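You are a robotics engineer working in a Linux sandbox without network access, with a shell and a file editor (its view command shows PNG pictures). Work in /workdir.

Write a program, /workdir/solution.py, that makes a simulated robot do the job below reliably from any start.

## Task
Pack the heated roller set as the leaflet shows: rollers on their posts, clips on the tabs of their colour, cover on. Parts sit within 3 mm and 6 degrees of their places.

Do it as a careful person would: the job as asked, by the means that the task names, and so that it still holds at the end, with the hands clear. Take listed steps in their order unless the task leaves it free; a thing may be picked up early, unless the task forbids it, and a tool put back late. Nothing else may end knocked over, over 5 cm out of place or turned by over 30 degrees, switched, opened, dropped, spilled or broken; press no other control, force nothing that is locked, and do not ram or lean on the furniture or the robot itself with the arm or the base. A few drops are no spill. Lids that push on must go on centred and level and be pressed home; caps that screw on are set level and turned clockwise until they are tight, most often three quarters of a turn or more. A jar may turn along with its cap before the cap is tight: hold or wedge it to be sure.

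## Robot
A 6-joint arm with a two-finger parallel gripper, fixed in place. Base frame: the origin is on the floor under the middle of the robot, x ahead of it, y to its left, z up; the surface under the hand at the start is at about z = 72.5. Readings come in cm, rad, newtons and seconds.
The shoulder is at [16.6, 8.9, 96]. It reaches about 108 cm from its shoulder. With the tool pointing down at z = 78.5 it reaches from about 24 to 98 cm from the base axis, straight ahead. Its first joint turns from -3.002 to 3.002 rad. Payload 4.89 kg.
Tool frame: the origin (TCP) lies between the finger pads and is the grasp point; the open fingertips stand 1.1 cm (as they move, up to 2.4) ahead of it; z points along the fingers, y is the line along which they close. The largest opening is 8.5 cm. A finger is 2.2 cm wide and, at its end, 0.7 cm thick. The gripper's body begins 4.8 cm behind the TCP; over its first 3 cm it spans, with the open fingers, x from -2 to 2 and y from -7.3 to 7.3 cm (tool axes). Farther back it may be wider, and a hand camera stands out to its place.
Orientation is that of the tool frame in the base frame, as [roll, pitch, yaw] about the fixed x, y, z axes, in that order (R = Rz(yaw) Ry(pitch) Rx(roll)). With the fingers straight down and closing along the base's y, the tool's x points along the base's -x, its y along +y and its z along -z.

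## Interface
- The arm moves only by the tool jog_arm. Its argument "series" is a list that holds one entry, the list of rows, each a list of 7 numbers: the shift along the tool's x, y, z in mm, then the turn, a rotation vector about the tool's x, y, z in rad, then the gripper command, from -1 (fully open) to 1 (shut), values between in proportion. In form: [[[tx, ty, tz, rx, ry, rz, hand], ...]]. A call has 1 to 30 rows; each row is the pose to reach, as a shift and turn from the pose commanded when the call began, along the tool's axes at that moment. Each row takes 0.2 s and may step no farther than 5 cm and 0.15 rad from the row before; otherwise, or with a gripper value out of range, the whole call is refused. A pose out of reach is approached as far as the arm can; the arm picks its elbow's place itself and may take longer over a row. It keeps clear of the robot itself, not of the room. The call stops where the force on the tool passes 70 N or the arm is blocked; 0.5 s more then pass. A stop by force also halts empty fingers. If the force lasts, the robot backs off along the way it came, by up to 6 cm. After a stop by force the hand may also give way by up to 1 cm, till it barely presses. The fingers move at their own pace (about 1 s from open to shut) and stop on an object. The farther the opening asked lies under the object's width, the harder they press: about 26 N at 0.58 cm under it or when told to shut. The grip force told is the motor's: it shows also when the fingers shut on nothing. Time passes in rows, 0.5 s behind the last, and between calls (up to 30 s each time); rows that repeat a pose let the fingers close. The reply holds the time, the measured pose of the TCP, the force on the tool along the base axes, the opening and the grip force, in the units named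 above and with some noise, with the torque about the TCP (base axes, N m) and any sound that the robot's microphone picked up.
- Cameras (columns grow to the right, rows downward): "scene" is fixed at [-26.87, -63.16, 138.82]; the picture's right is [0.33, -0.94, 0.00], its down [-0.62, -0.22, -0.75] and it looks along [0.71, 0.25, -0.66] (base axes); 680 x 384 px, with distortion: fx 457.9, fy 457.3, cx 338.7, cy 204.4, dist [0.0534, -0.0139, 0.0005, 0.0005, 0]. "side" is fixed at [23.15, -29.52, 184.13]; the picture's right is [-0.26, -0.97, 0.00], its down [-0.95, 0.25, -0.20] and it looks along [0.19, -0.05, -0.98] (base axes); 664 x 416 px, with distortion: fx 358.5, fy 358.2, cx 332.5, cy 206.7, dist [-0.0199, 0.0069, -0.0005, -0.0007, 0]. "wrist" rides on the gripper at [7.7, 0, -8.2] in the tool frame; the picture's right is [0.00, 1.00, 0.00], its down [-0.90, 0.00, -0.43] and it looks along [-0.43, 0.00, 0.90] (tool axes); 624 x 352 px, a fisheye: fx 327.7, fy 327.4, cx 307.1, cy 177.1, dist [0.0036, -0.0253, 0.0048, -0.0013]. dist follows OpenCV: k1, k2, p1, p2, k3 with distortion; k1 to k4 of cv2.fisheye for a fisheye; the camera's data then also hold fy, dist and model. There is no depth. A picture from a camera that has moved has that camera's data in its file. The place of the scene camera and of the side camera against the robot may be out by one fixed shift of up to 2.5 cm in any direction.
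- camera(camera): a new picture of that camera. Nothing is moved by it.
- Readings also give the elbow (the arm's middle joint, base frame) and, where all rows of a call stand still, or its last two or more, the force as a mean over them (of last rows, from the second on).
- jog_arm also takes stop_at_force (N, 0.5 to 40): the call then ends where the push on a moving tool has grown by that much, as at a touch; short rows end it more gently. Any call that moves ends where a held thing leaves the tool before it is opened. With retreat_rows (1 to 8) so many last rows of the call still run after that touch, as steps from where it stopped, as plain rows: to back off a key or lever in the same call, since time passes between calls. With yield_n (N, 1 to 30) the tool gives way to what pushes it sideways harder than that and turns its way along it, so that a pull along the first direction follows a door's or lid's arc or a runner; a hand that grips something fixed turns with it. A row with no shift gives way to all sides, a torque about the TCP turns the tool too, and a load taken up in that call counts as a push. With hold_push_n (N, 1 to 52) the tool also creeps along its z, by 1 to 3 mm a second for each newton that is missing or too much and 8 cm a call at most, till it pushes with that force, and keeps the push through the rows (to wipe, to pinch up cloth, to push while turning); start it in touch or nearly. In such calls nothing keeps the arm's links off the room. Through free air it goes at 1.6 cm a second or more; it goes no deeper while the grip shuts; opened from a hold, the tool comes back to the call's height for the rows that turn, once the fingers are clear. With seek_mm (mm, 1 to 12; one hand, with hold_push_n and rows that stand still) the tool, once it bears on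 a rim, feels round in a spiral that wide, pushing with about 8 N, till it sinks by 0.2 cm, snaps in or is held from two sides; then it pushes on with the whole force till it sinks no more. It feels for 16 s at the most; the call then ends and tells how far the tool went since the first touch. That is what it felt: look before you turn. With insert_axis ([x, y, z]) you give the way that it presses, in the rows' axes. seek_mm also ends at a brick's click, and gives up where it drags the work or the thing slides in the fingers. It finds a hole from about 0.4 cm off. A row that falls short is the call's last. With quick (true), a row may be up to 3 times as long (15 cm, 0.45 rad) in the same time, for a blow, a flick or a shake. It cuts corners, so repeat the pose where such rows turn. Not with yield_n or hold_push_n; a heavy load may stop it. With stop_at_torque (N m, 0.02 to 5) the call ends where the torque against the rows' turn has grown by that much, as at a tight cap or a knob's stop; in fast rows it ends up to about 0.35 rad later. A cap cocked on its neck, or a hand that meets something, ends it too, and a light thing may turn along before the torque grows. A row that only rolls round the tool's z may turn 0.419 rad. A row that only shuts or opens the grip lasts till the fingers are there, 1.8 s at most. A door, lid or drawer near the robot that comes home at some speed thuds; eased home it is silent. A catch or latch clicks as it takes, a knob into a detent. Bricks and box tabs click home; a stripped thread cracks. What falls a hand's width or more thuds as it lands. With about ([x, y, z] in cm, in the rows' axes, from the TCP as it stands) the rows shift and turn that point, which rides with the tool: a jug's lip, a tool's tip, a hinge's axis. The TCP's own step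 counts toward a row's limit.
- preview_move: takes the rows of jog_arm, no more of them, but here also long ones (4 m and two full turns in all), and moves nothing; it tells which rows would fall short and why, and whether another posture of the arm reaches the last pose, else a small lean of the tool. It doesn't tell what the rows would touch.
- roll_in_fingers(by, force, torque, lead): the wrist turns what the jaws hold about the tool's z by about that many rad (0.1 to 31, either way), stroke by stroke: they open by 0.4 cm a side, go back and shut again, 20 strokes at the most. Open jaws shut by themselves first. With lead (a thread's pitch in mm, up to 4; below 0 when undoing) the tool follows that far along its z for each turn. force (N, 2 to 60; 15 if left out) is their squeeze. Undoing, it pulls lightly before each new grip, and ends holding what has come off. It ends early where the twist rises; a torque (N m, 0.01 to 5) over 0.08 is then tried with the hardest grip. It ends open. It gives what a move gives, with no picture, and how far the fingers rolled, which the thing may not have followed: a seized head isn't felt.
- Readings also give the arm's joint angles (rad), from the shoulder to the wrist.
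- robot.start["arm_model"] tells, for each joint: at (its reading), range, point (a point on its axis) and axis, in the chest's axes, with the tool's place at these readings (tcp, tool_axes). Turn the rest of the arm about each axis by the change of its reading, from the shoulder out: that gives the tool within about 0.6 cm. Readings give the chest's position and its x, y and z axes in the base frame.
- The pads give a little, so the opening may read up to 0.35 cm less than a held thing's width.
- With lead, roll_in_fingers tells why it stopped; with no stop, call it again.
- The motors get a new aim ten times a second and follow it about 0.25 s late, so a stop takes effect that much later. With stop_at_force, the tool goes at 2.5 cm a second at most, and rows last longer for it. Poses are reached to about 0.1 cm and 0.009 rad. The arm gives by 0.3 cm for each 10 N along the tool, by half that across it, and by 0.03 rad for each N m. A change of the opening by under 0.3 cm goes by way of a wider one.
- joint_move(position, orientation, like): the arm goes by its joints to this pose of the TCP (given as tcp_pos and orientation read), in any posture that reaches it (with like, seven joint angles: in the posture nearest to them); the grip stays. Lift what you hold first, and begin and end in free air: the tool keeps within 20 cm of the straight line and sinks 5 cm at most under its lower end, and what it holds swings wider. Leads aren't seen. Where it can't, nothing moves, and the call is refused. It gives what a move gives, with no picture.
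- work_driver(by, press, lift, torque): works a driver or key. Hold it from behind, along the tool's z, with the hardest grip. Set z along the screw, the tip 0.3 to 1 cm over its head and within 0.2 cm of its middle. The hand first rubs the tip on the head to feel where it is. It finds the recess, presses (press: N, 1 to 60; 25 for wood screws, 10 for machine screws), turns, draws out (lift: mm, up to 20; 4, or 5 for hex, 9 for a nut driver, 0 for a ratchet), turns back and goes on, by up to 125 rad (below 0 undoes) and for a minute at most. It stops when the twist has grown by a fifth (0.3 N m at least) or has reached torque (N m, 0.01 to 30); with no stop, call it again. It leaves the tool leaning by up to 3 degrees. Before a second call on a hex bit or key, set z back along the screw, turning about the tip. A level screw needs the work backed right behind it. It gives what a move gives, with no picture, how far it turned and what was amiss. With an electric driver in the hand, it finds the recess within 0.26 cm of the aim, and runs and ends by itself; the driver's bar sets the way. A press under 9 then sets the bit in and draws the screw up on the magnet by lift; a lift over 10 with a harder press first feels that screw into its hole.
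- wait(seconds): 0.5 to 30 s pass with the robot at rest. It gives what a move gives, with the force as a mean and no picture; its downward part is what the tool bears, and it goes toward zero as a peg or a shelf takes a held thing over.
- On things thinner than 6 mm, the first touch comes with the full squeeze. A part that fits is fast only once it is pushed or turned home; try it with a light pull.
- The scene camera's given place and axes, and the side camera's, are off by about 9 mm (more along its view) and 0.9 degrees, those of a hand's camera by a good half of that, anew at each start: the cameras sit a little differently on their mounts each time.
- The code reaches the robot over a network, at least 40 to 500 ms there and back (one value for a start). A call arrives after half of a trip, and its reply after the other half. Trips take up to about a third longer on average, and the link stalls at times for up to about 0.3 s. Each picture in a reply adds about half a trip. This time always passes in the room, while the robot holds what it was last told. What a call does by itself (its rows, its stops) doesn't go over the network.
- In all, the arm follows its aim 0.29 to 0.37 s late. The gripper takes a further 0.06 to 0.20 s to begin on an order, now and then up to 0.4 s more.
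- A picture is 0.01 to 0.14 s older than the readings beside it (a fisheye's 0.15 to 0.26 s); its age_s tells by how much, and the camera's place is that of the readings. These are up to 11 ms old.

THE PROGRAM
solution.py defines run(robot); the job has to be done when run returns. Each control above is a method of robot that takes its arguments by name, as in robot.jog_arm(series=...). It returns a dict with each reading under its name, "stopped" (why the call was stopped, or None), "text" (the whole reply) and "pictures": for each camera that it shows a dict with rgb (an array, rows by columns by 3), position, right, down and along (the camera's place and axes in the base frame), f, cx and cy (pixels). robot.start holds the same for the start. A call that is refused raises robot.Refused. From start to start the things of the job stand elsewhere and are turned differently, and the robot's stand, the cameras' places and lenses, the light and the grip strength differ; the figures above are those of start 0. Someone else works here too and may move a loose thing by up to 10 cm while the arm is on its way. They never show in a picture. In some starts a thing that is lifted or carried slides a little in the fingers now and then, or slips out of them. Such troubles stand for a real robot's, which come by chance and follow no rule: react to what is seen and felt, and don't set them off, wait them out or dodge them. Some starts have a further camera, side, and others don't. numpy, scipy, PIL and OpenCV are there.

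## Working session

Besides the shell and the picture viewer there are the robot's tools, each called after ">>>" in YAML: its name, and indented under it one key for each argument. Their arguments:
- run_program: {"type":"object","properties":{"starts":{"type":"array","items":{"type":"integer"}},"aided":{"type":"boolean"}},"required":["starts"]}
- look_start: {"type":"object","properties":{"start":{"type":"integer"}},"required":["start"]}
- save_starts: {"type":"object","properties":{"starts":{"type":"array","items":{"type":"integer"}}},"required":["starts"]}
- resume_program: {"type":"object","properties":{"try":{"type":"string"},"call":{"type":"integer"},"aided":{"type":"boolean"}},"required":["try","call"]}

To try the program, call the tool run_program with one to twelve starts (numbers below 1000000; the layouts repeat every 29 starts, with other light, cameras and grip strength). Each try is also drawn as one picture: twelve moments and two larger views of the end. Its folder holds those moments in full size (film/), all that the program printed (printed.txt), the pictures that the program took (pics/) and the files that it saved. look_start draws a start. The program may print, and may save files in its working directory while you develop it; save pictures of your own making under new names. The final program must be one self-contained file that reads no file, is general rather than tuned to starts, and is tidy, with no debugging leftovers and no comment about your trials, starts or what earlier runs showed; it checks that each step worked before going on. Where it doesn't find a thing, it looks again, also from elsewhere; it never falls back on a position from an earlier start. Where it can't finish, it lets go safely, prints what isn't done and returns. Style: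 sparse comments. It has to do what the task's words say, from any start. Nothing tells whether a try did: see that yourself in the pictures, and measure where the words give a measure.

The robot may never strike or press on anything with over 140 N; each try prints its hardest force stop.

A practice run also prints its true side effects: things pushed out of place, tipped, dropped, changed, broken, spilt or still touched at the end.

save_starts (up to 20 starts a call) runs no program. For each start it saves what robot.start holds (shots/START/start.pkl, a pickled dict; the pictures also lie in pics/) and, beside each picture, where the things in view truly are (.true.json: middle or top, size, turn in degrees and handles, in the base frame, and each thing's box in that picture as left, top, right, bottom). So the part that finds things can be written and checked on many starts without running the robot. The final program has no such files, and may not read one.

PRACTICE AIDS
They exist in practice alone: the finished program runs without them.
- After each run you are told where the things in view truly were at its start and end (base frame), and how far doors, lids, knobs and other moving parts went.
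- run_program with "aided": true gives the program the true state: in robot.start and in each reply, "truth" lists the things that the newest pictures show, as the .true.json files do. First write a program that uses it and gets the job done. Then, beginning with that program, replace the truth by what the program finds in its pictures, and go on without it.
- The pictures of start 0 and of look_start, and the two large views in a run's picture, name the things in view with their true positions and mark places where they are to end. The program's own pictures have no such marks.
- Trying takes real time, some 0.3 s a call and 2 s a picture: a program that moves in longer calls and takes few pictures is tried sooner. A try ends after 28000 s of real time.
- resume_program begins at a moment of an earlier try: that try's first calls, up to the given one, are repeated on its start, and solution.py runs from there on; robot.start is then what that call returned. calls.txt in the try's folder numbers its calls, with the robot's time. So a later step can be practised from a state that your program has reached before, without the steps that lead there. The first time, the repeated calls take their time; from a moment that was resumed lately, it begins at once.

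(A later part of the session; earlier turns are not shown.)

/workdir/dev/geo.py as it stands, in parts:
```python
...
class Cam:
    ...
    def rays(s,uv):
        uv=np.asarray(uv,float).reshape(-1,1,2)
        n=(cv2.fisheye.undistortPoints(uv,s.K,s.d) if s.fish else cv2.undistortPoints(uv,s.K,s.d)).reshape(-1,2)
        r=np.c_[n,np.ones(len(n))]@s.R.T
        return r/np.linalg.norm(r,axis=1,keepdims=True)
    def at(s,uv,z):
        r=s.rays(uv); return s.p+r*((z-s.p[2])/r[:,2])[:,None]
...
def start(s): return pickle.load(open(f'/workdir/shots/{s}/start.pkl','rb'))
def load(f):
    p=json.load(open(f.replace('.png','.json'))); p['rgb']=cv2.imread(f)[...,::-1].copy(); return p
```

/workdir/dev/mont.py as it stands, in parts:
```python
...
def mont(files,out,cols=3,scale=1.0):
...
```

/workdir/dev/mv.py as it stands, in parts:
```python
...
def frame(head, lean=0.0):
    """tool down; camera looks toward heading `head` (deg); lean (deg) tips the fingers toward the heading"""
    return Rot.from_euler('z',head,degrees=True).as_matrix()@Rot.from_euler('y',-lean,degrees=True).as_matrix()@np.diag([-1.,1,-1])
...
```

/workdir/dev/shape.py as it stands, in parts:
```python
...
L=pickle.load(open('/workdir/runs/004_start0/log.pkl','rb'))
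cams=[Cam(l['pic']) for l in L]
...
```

View /workdir/view/a.png

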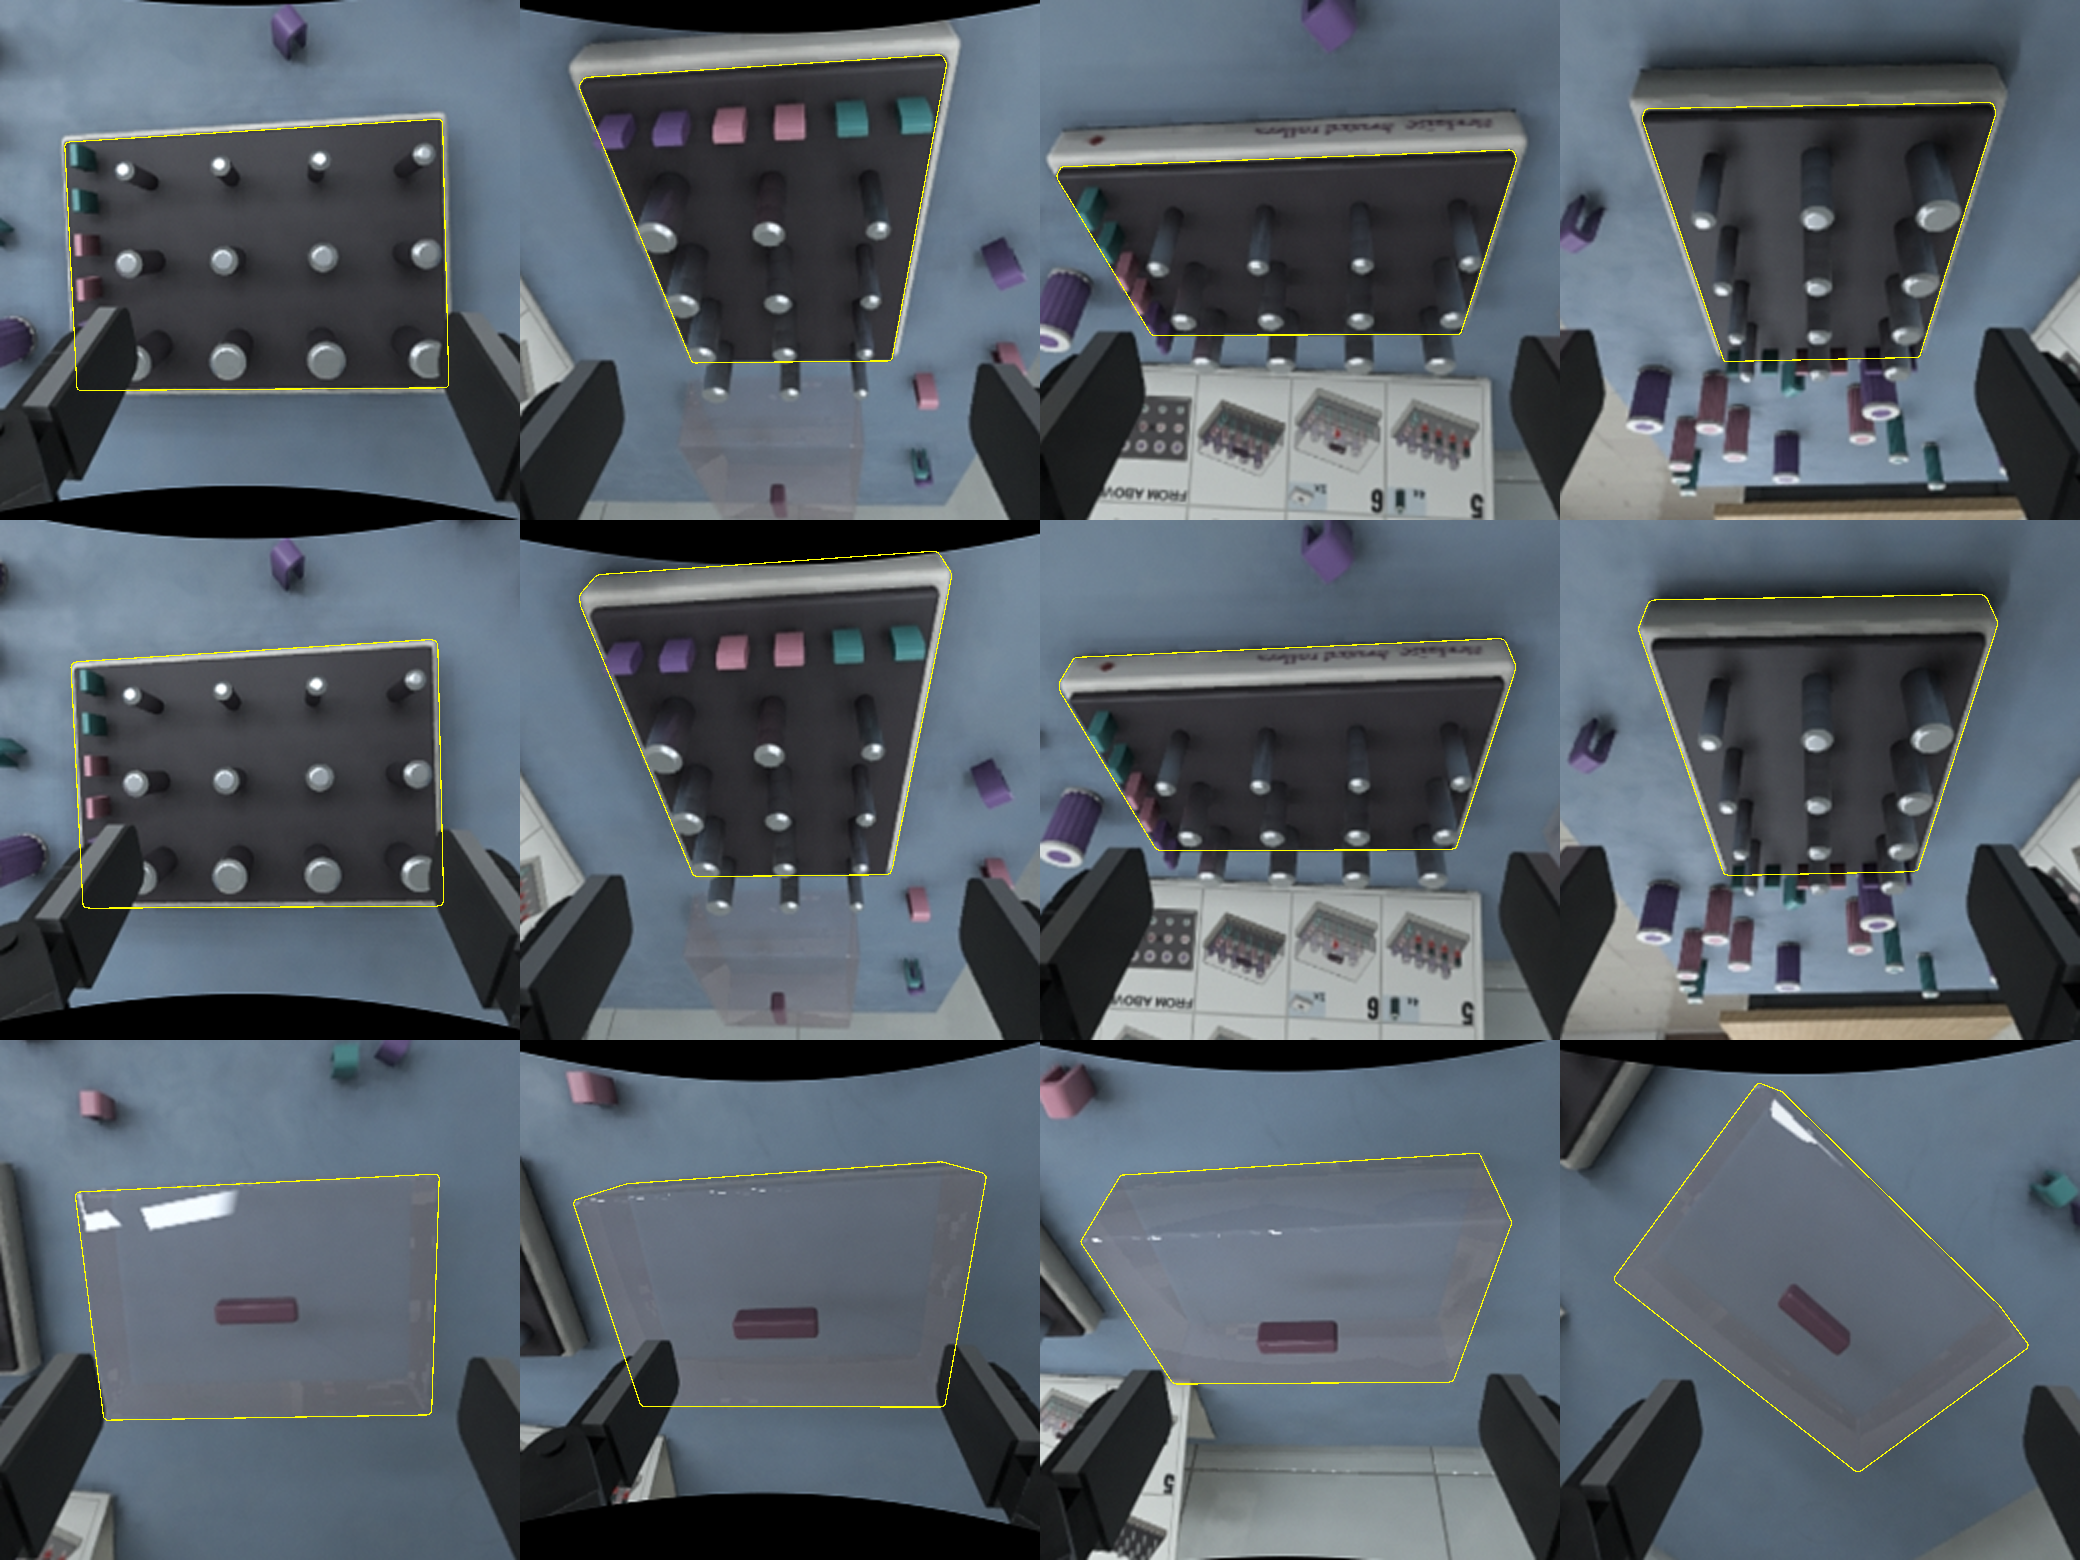

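View /workdir/view/b.png

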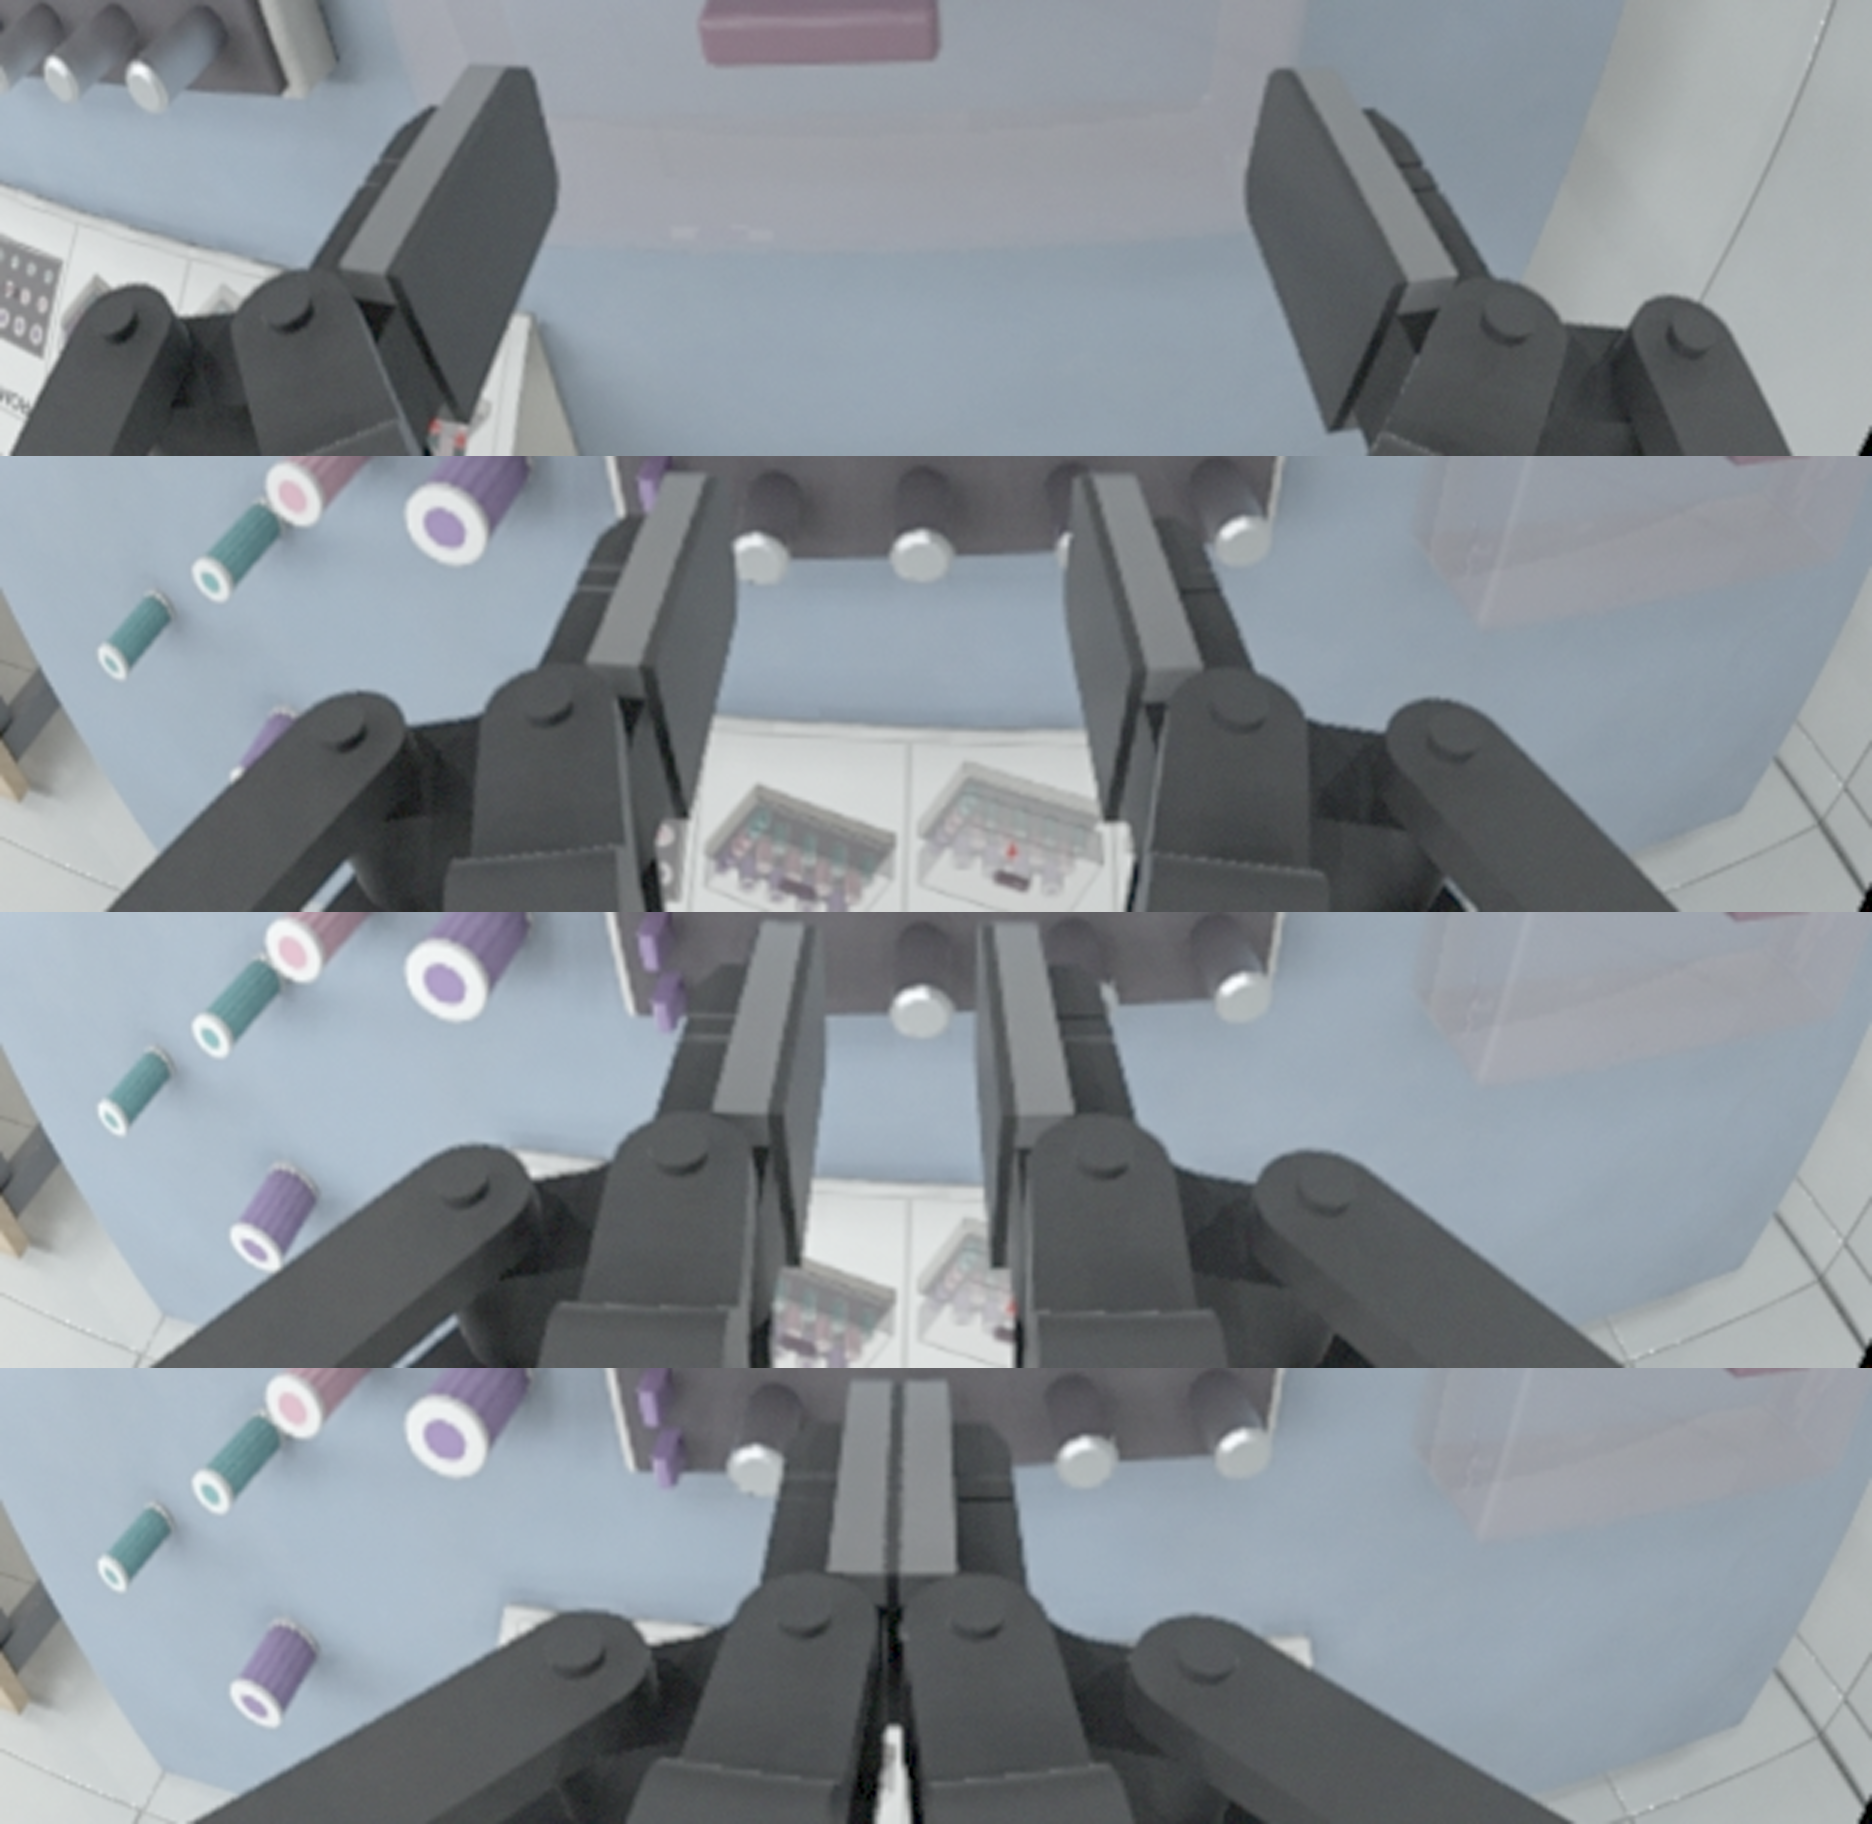

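```bash
cd /workdir; python3 - <<'EOF'
import sys; sys.path.insert(0,'/workdir/dev')
from shape import *
def tool(i,pts,x):
    c=cams[i]; l=L[i]; uv=np.array(pts)/3-1/3+[0,200]
    r=c.rays(uv)@l['R']; o=(c.p-l['p'])@l['R']; return o+r*((x-o[0])/r[:,0])[:,None]
print('open pad',tool(27,[(470,66),(522,67),(388,273),(340,266),(1290,70),(1330,70)],1.1))
print('open rib',tool(27,[(432,108),(385,155),(315,260)],.65))
print('open link',tool(27,[(310,270),(235,320),(135,285),(75,320),(15,455)],1.8))
o=456
print('4.25 pad',tool(33,[(665,475-o),(712,475-o),(640,667-o),(588,663-o),(1088,475-o),(1135,475-o)],1.1))
print('4.25 rib',tool(33,[(635,516-o),(592,545-o),(540,665-o)],.65))
print('4.25 link',tool(33,[(555,668-o),(485,710-o),(360,692-o),(310,715-o),(108,910-o)],1.8))
o=912
print('1.94 pad',tool(35,[(760,922-o),(808,922-o),(768,1113-o),(716,1113-o),(995,922-o),(1038,922-o)],1.1))
print('1.94 rib',tool(35,[(735,966-o),(692,995-o),(657,1113-o)],.65))
print('1.94 link',tool(35,[(685,1113-o),(615,1160-o),(480,1146-o),(430,1165-o),(150,1366-o)],1.8))
o=1368
print('0 pad',tool(36,[(850,1382-o),(892,1382-o),(903,1382-o),(946,1382-o)],1.1))
# leaflet
L3=[Cam(load(f'/workdir/runs/003_start0/pics/{i:03d}_wrist.png')) for i in (4,7,9,12,14)]
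for c in L3: c.p=c.p+c.R@x[:3]-[0.1,-.07,-.15]; c.R=c.R@Rot.from_rotvec(x[3:]).as_matrix()
def flip(X,Y,ox=0,oy=0): return [623-((X-ox)/1.6-.19),351-((Y-oy)/1.6-.19)]
print(L3[1].at([flip(367,521),flip(931,469)],72.6),L3[2].at([flip(1139,486,998),flip(1743,511,998)],72.6),L3[4].at([flip(345,945,0,563),flip(967,917,0,563)],72.6),L3[3].at([flip(1080,928,998,563),flip(1745,945,998,563)],72.6))
def tri(obs):
    A=np.zeros((3,3));b=np.zeros(3)
    for c,uv in obs: r=c.rays(uv)[0]; M=np.eye(3)-np.outer(r,r); A+=M; b+=M@c.p
    return np.linalg.solve(A,b)
print('cross12/5-6',tri([(L3[1],flip(551,307)),(L3[2],flip(1227,306,998)),(L3[4],flip(551,675,0,563))]))
print('cross34',tri([(L3[1],flip(868,301)),(L3[2],flip(1590,307,998)),(L3[3],flip(1556,679,998,563))]))
d=start(0); sc=Cam(d['pictures']['scene']); sd=Cam(d['pictures']['side'])
print('top corners',tri([(sc,np.array([1095,10])/2.5),(sd,[329,-6])]),tri([(sc,np.array([1381,187])/2.5),(sd,[461,73])]))
print('foot',sc.at(np.array([[1148,497],[1327,449],[945,272]])/2.5,72.5))
ims=[cv2.imread(f'/workdir/shots/{s}/pics/000_{c}.png') for s,c in ((7,'side'),(2,'side'),(8,'scene'),(5,'scene'),(20,'scene'),(24,'scene'))]
mont(ims,'/workdir/view/a.png',2,1.5)
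EOF
```

```text
open pad [[ 1.1   -4.856  0.693]
 [ 1.1   -4.201  0.721]
 [ 1.1   -4.355 -2.632]
 [ 1.1   -4.88  -2.638]
 [ 1.1    4.334  0.703]
 [ 1.1    4.817  0.672]]
open rib [[ 0.65  -5.381  0.45 ]
 [ 0.65  -5.579 -0.478]
 [ 0.65  -5.602 -2.205]]
open link [[ 1.8   -4.513 -3.375]
 [ 1.8   -4.922 -4.05 ]
 [ 1.8   -6.184 -3.969]
 [ 1.8   -6.583 -4.538]
 [ 1.8   -6.284 -6.02 ]]
4.25 pad [[ 1.1   -2.735  1.737]
 [ 1.1   -2.17   1.755]
 [ 1.1   -2.219 -1.606]
 [ 1.1   -2.714 -1.596]
 [ 1.1    2.193  1.783]
 [ 1.1    2.752  1.772]]
4.25 rib [[ 0.65  -3.117  1.531]
 [ 0.65  -3.475  0.9  ]
 [ 0.65  -3.427 -1.181]]
4.25 link [[ 1.8   -2.611 -2.453]
 [ 1.8   -3.03  -2.997]
 [ 1.8   -4.199 -2.973]
 [ 1.8   -4.53  -3.316]
 [ 1.8   -5.305 -5.657]]
1.94 pad [[ 1.1   -1.633  1.977]
 [ 1.1   -1.064  1.987]
 [ 1.1   -1.091 -1.397]
 [ 1.1   -1.557 -1.422]
 [ 1.1    1.124  2.   ]
 [ 1.1    1.63   1.997]]
1.94 rib [[ 0.65  -1.93   1.71 ]
 [ 0.65  -2.326  1.085]
 [ 0.65  -2.276 -0.953]]
1.94 link [[ 1.8   -1.585 -2.229]
 [ 1.8   -2.017 -2.808]
 [ 1.8   -3.153 -2.783]
 [ 1.8   -3.493 -3.056]
 [ 1.8   -4.927 -5.513]]
0 pad [[ 1.1   -0.565  1.901]
 [ 1.1   -0.078  1.906]
 [ 1.1    0.05   1.906]
 [ 1.1    0.548  1.908]]
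[[ 85.5   -37.62   72.6  ]
 [ 52.792 -65.038  72.6  ]] [[ 85.652 -37.489  72.6  ]
 [ 52.944 -64.936  72.6  ]] [[ 85.63  -37.746  72.6  ]
 [ 52.867 -65.369  72.6  ]] [[ 85.675 -37.456  72.6  ]
 [ 53.096 -65.088  72.6  ]]
cross12/5-6 [ 81.378 -49.8    84.952]
cross34 [ 65.958 -63.004  84.873]
top corners [ 96.333 -47.346 100.048] [ 65.087 -74.784  99.319]
foot [[ 55.042 -62.712  72.5  ]
 [ 67.393 -77.22   72.5  ]
 [ 87.464 -34.963  72.5  ]]
```

View /workdir/view/a.png

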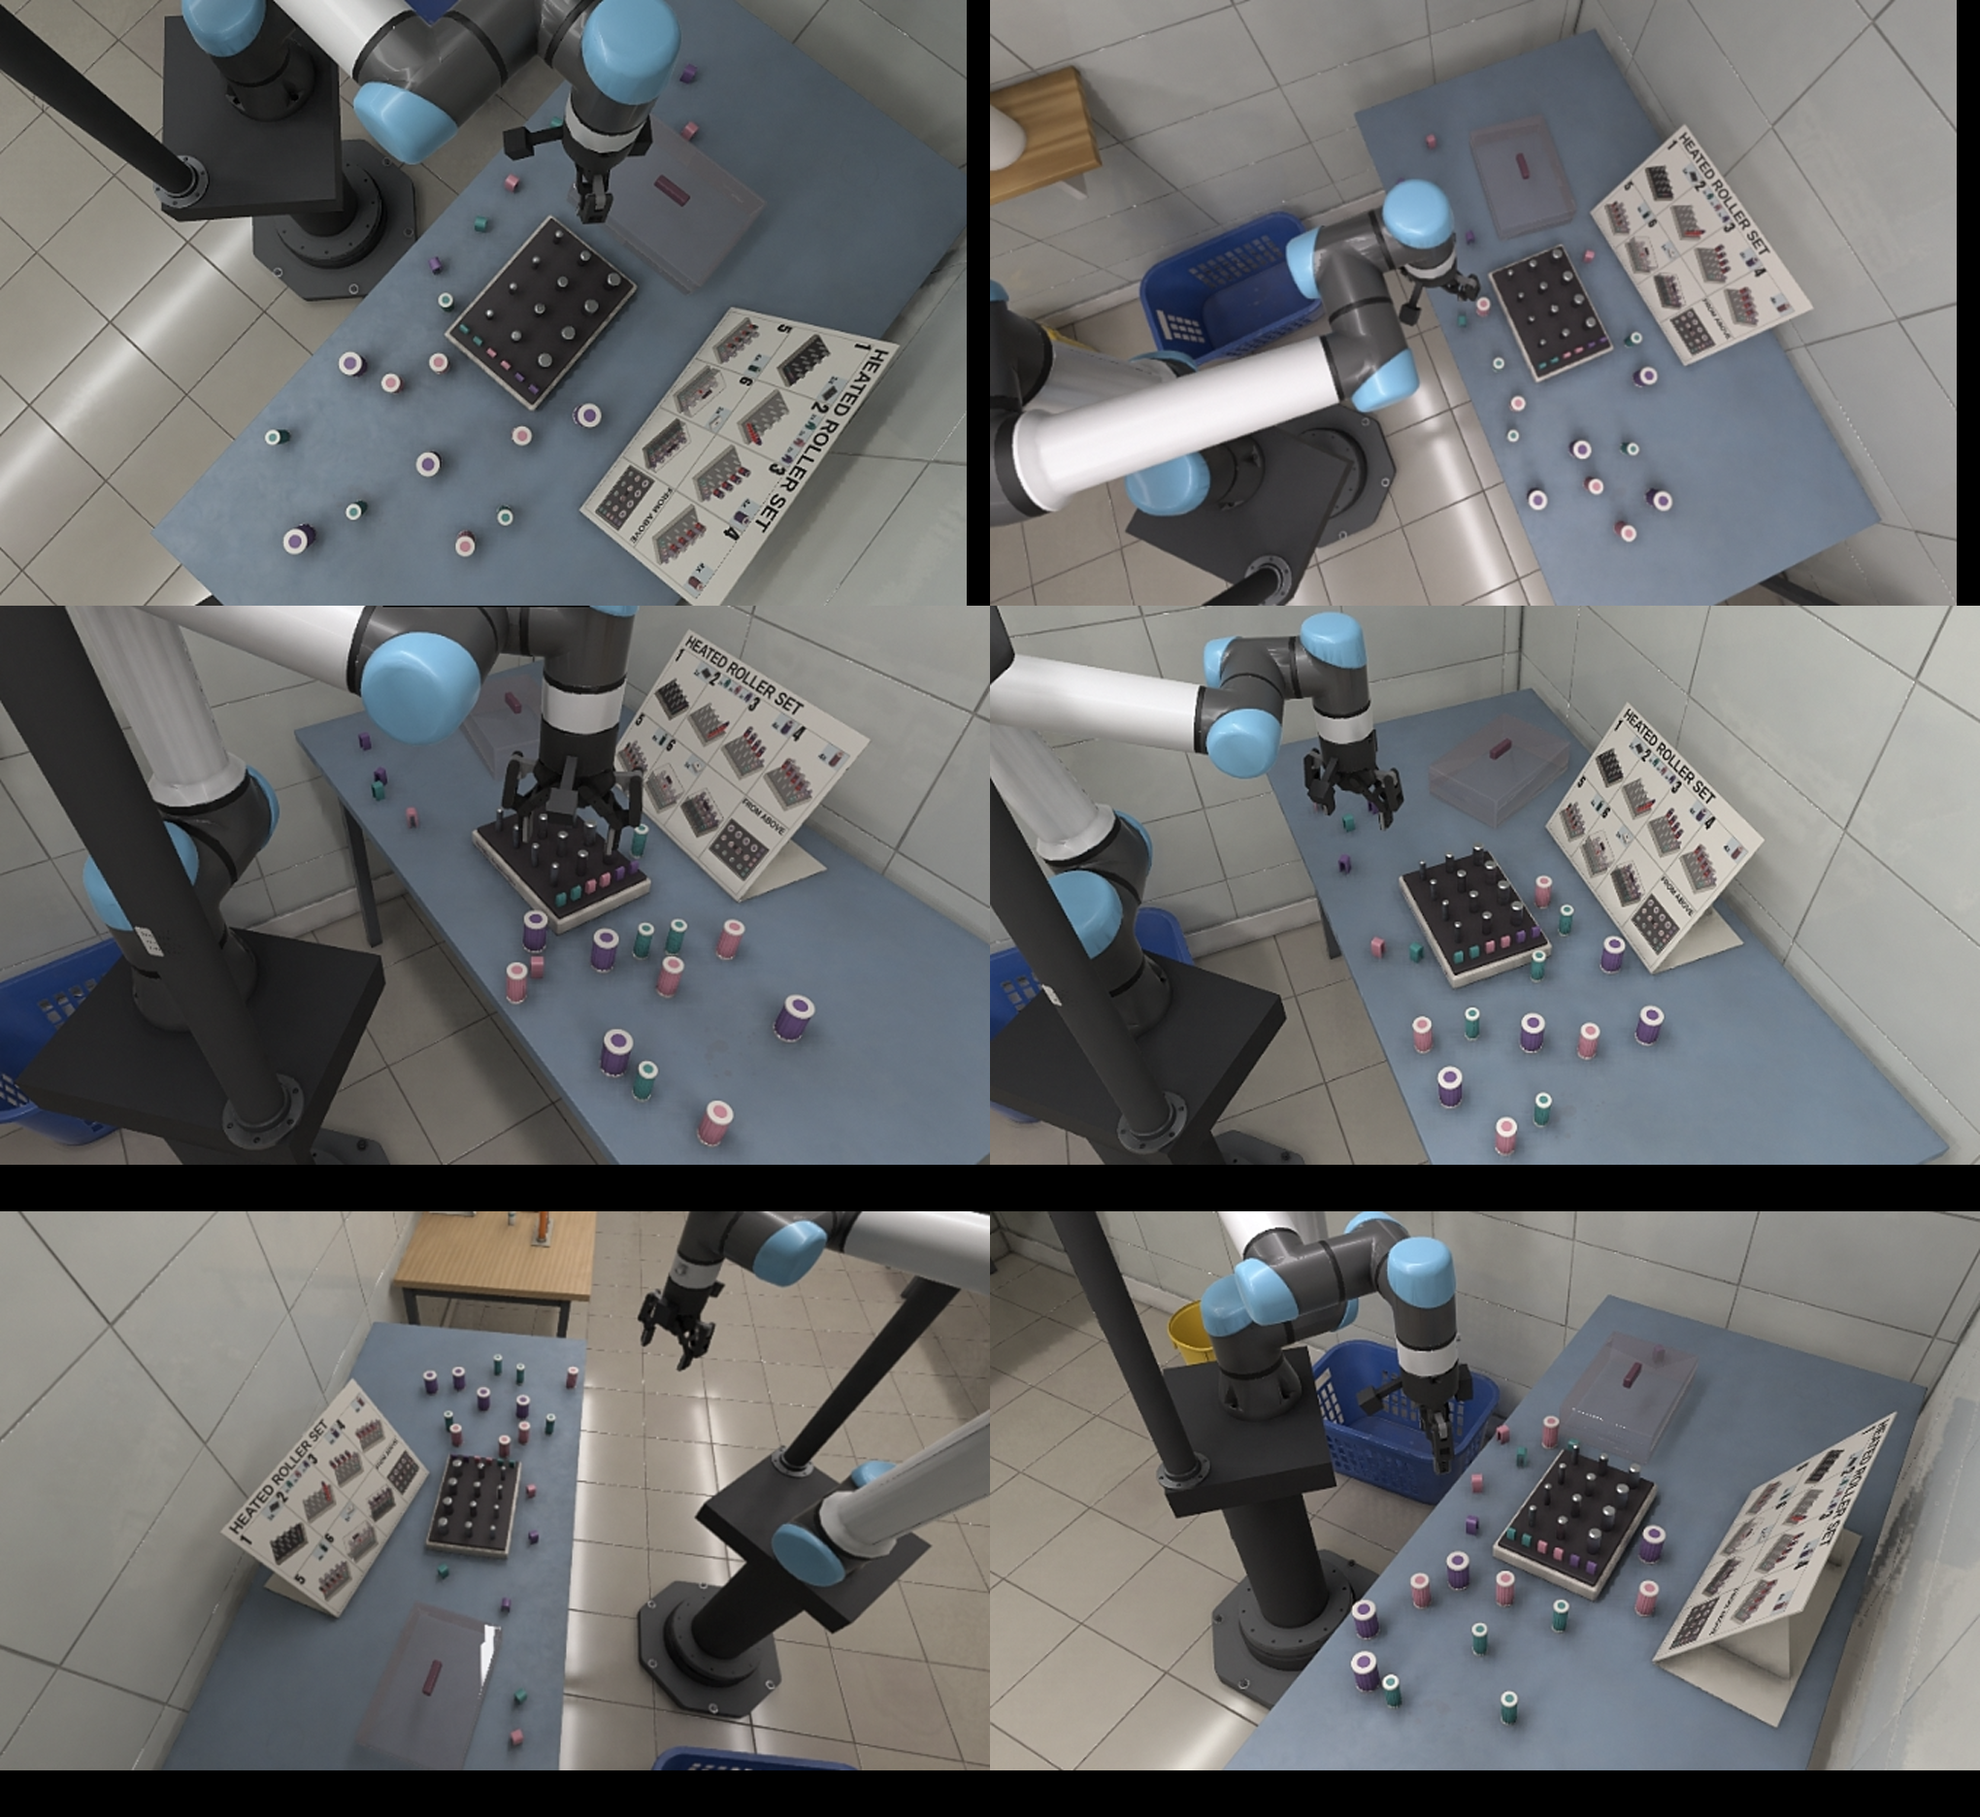

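```bash
cd /workdir; cat > dev/mv2.py <<'EOF'
import numpy as np, time, pickle
from scipy.spatial.transform import Rotation as Rot
from mv import frame
np.set_printoptions(precision=2,suppress=True)
class Arm:
    def __init__(s,robot):
        s.r=robot; s.last=robot.start; s.hand=-1; s.cp=s.p; s.cR=s.R; s.log=[]
    @property
    def p(s): return np.array(s.last['tcp_pos'],float)
    @property
    def R(s): return Rot.from_euler('xyz',s.last['orientation']).as_matrix()
    def go(s,p=None,R=None,w=None,step=4.0,hold=1,**kw):
        p=s.cp if p is None else np.array(p,float); R=s.cR if R is None else R
        if w is not None: s.hand=1-2*w/8.5
        d=s.cR.T@(p-s.cp)*10; w=Rot.from_matrix(s.cR.T@R).as_rotvec()
        n=int(max(1,np.ceil(np.linalg.norm(d)/10/step),np.ceil(np.linalg.norm(w)/.14)))
        rows=[[*(d*i/n),*(w*i/n),s.hand] for i in range(1,n+1)]
        rows+=[rows[-1]]*hold
        t=time.time()
        s.last=s.r.jog_arm(series=[[[float(x) for x in r] for r in rows]],**kw)
        print('go',p,'err',s.p-p,Rot.from_matrix(s.R@R.T).as_rotvec()*1000,s.last['stopped'],'t',s.last['time_s'],'real %.1f'%(time.time()-t),'F',s.last['contact_force'],s.last.get('mean force'),'w',s.last['gripper_width'],s.last['grasp_force'],[l for l in s.last['text'].split('\n') if 'sound' in l or 'heard' in l])
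        if s.last['stopped']: print(s.last['text']); s.cp=s.p; s.cR=s.R
        else: s.cp=p; s.cR=R
        return s.last
    def look(s,tag):
        r=s.r.camera(camera='wrist'); s.log.append(dict(tag=tag,p=s.p,R=s.R,pic=r['pictures']['wrist'],w=s.last['gripper_width'],truth=r.get('truth')))
        pickle.dump(s.log,open('log.pkl','wb'))
EOF
cat > solution.py <<'EOF'
import sys
sys.path.insert(0,'/workdir/dev')
from mv2 import *
def run(robot):
    a=Arm(robot)
    C=np.array([56.75,-33.02,72.5]); u=np.array([-.7071,-.7071,0]); v=np.array([.7071,-.7071,0]); Z=np.array([0,0,1.])
    a.go([46.4,-20.7,90],frame(-9),w=3.2)
    for d in (.02,.05,.1,.2,.3,.5,0,0): a.go(a.cp-Z*d)
    print('CLIP')
    a.go([46.4,-20.7,80]); a.look('pre')
    a.go([46.4,-20.7,76.0],step=1,stop_at_force=5); a.go(w=0,hold=0); a.look('closed')
    a.go([46.4,-20.7,88]); a.look('lifted')
    T=C+12.61*u+7.2*v
    a.go(T+Z*15,frame(-45)); a.go(T+Z*(6.2+3.5+1)); a.look('hover')
    a.go(T+Z*(3.8+3.5-.2),step=.3,stop_at_force=5); a.go(hold=3); a.look('in'); a.go(w=2.6,hold=0); a.go(T+Z*15); a.look('after')
    for (x,y,d,uu,vv,off) in ((27.3,-37.2,3.6,8.4,5.63,0),(22.4,-60.5,3.6,2.8,5.63,.15),(31,-42.5,2.9,8.4,-.13,.25),(12.9,-50.4,2.3,8.4,-5.49,.35),(37.6,-65.3,2.3,2.8,-5.49,0)):
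        print('ROLLER',d,off)
        a.go([x,y,91],frame(-45),w=d+1.4); a.go([x,y,82.5]); a.look('pre')
        a.go([x,y,77.8],step=1,stop_at_force=5); a.go(w=0,hold=0); a.look('closed')
        a.go([x,y,91]); T=C+(uu+off)*u+vv*v
        a.go(T+Z*18,frame(0)); a.go(T+Z*(8.3+5.3+1)); a.look('hover')
        a.go(T+Z*(3.8+5.3-.2),step=.4,stop_at_force=6); a.go(hold=3); a.go(w=d+.8,hold=0); a.go(T+Z*18); a.look('after')
    print('COVER')
    a.go([82.13,-11.27,95],frame(45.2),w=3); a.go([82.13,-11.27,86.5]); a.look('pre')
    a.go([82.13,-11.27,82.9],step=1,stop_at_force=5); a.go(w=0,hold=0); a.look('closed')
    a.go([82.13,-11.27,95],step=2,hold=3); a.look('lifted')
    T=C+1.8*u+.03*v
    a.go(T+Z*22.5,frame(45),step=3); a.look('hover'); a.go(T+Z*15.5,step=1,stop_at_force=5); a.look('low')
    a.go(T+Z*13,step=.2,stop_at_force=6); a.go(hold=3); a.go(w=3,hold=0); a.go(T+Z*25); a.look('after')
    a.go(T+Z*25,frame(-45)); a.look('after')
    a.go([40,-20,95]); a.go([40,-20,77],w=2); a.go([40,-20,74],step=.1,hold=0,stop_at_force=3); a.go(hold=3); a.go([40,-20,95])
EOF
```

```text
(no output)
```

>>> run_program:
  starts: [0]
  aided: true

```text
start 0: the program ran to its end; ended at 215 s after 124 calls; force stops 0; side effects: none; picture: runs/005_start0/film.png
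truly, at the start (base frame, cm): large roller middle [22.4, -60.5, 75.5], turned -60.0 degrees; large roller middle [45.6, -52.3, 75.5], turned 178.0 degrees; large roller middle [44.7, -80.3, 75.5], turned -26.0 degrees; large roller middle [27.3, -37.2, 75.5], turned 54.0 degrees; medium roller middle [18.0, -47.2, 75.5], turned -87.0 degrees; medium roller middle [39.5, -56.5, 75.5], turned -168.0 degrees; medium roller middle [31.0, -42.5, 75.5], turned -32.0 degrees; medium roller middle [25.3, -50.0, 75.5], turned 78.0 degrees; small roller middle [37.6, -65.3, 75.5], turned -168.0 degrees; small roller middle [33.4, -79.0, 75.5], turned 20.0 degrees; small roller middle [8.2, -54.6, 75.5], turned -2.0 degrees; small roller middle [12.9, -50.4, 75.5], turned -150.0 degrees; roller clip middle [46.4, -20.7, 74.2], turned 81.0 degrees; roller clip middle [76.4, 10.0, 74.2], turned 106.0 degrees; roller clip middle [53.2, -8.2, 74.2], turned -139.0 degrees; roller clip middle [61.8, -9.1, 74.2], turned 42.0 degrees
truly, at the end (base frame, cm): large roller middle [58.7, -39.0, 79.3], turned -15.0 degrees; large roller middle [45.6, -52.3, 75.5], turned 178.0 degrees; large roller middle [44.7, -80.3, 75.5], turned -26.0 degrees; large roller middle [54.8, -43.0, 79.3], turned 99.0 degrees; medium roller middle [18.0, -47.2, 75.5], turned -87.0 degrees; medium roller middle [39.5, -56.5, 75.5], turned -168.0 degrees; medium roller middle [50.7, -38.8, 79.3], turned 11.0 degrees; medium roller middle [25.3, -50.0, 75.5], turned 78.0 degrees; small roller middle [50.9, -31.1, 79.3], turned -122.0 degrees; small roller middle [33.4, -79.0, 75.5], turned 20.0 degrees; small roller middle [8.2, -54.6, 75.5], turned -2.0 degrees; small roller middle [33.8, -42.5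, 73.6], turned 107.0 degrees; roller clip middle [52.9, -47.0, 78.0], turned 45.0 degrees; roller clip middle [76.4, 10.0, 74.2], turned 106.0 degrees; roller clip middle [53.2, -8.2, 74.2], turned -139.0 degrees; roller clip middle [61.8, -9.1, 74.2], turned 42.0 degrees
ne w 1.59 25.9 []
time_s: 191.2
tcp_pos: [55.42, -34.34, 85.84]
orientation: [-3.138, -0.002, -2.356]
contact_force: [0.4, -0.2, -2.0]
moment: [-0.02, -0.04, 0.0]
gripper_width: 1.59
grasp_force: 25.9
joint angles: [-0.831, 0.436, 0.0, 1.81, 2.25, 1.573, -1.616]
elbow: [18.57, -12.79, 134.34]
joints allow a turn about the tool's z of: [4.538, -1.396]
chest position: [0.0, 0.0, 95.99]
chest axes: [[1.0, 0.0, 0.0], [0.0, 1.0, 0.0], [0.0, 0.0, 1.0]]
stopped in row 14: the force on the tool changed by as much as was asked; the commanded pose now lies on the row's line, as far along as the tool got
go [ 55.42 -34.34  85.84] err [0.02 0.   0.01] [-1.42 -1.41 -2.  ] None t 192.9 real 1.3 F [0.2, 0.4, -2.9] [-0.01, 0.22, -2.61] w 1.59 25.8 []
go [ 55.42 -34.34  85.84] err [0.02 0.   0.01] [-1.42 -1.41 -2.  ] None t 194.5 real 0.9 F [-0.2, -0.1, -0.6] [-0.06, 0.25, -0.37] w 3.05 0.1 []
go [ 55.5  -34.31  97.5 ] err [ 0.09  0.03 -0.08] [-1.42 -1.41 -2.  ] None t 196.3 real 0.9 F [0.0, -0.4, 0.3] None w 3.05 0.0 []
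go [ 55.5  -34.31  97.5 ] err [-0.02 -0.04 -0.03] [3.25 3.82 0.81] None t 200.3 real 1.9 F [0.8, 0.3, -0.9] None w 3.05 0.0 []
go [ 40. -20.  95.] err [ 0.   -0.03 -0.01] [ 0.42 -0.42  1.81] None t 203.2 real 1.2 F [-0.5, -0.7, -0.2] None w 3.05 0.2 []
go [ 40. -20.  77.] err [ 0.02 -0.01 -0.03] [ 1.13 -1.13  1.81] None t 205.4 real 1.1 F [0.0, 0.3, 0.1] None w 1.93 0.0 []
go [ 40. -20.  74.] err [ 0.06 -0.01  0.92] [ 0.42 -0.42  1.81] stopped in row 23: the force on the tool changed by as much as was asked; the commanded pose now lies on the row's line, as far along as the tool got t 210.8 real 2.4 F [0.6, 0.9, 0.1] None w 1.93 0.1 []
time_s: 210.8
tcp_pos: [40.06, -20.01, 74.92]
orientation: [3.141, 0.0, 2.358]
contact_force: [0.6, 0.9, 0.1]
moment: [0.0, -0.03, -0.03]
gripper_width: 1.93
grasp_force: 0.1
joint angles: [-0.878, 0.339, 0.0, 2.464, 2.805, 1.569, -0.094]
elbow: [15.81, -10.62, 136.12]
joints allow a turn about the tool's z of: [3.142, -2.967]
chest position: [0.0, 0.0, 95.99]
chest axes: [[1.0, 0.0, 0.0], [0.0, 1.0, 0.0], [0.0, 0.0, 1.0]]
stopped in row 23: the force on the tool changed by as much as was asked; the commanded pose now lies on the row's line, as far along as the tool got
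go [ 40.06 -20.01  74.92] err [0. 0. 0.] [-0.7  -2.12  0.  ] None t 212.6 real 1.0 F [0.3, 0.4, -0.6] [0.19, 0.13, 0.1] w 1.93 0.1 []
go [ 40. -20.  95.] err [ 0.04  0.04 -0.09] [-0.7  -2.12  0.  ] None t 214.9 real 2.0 F [-1.2, -0.4, 1.0] None w 1.93 0.1 []
```

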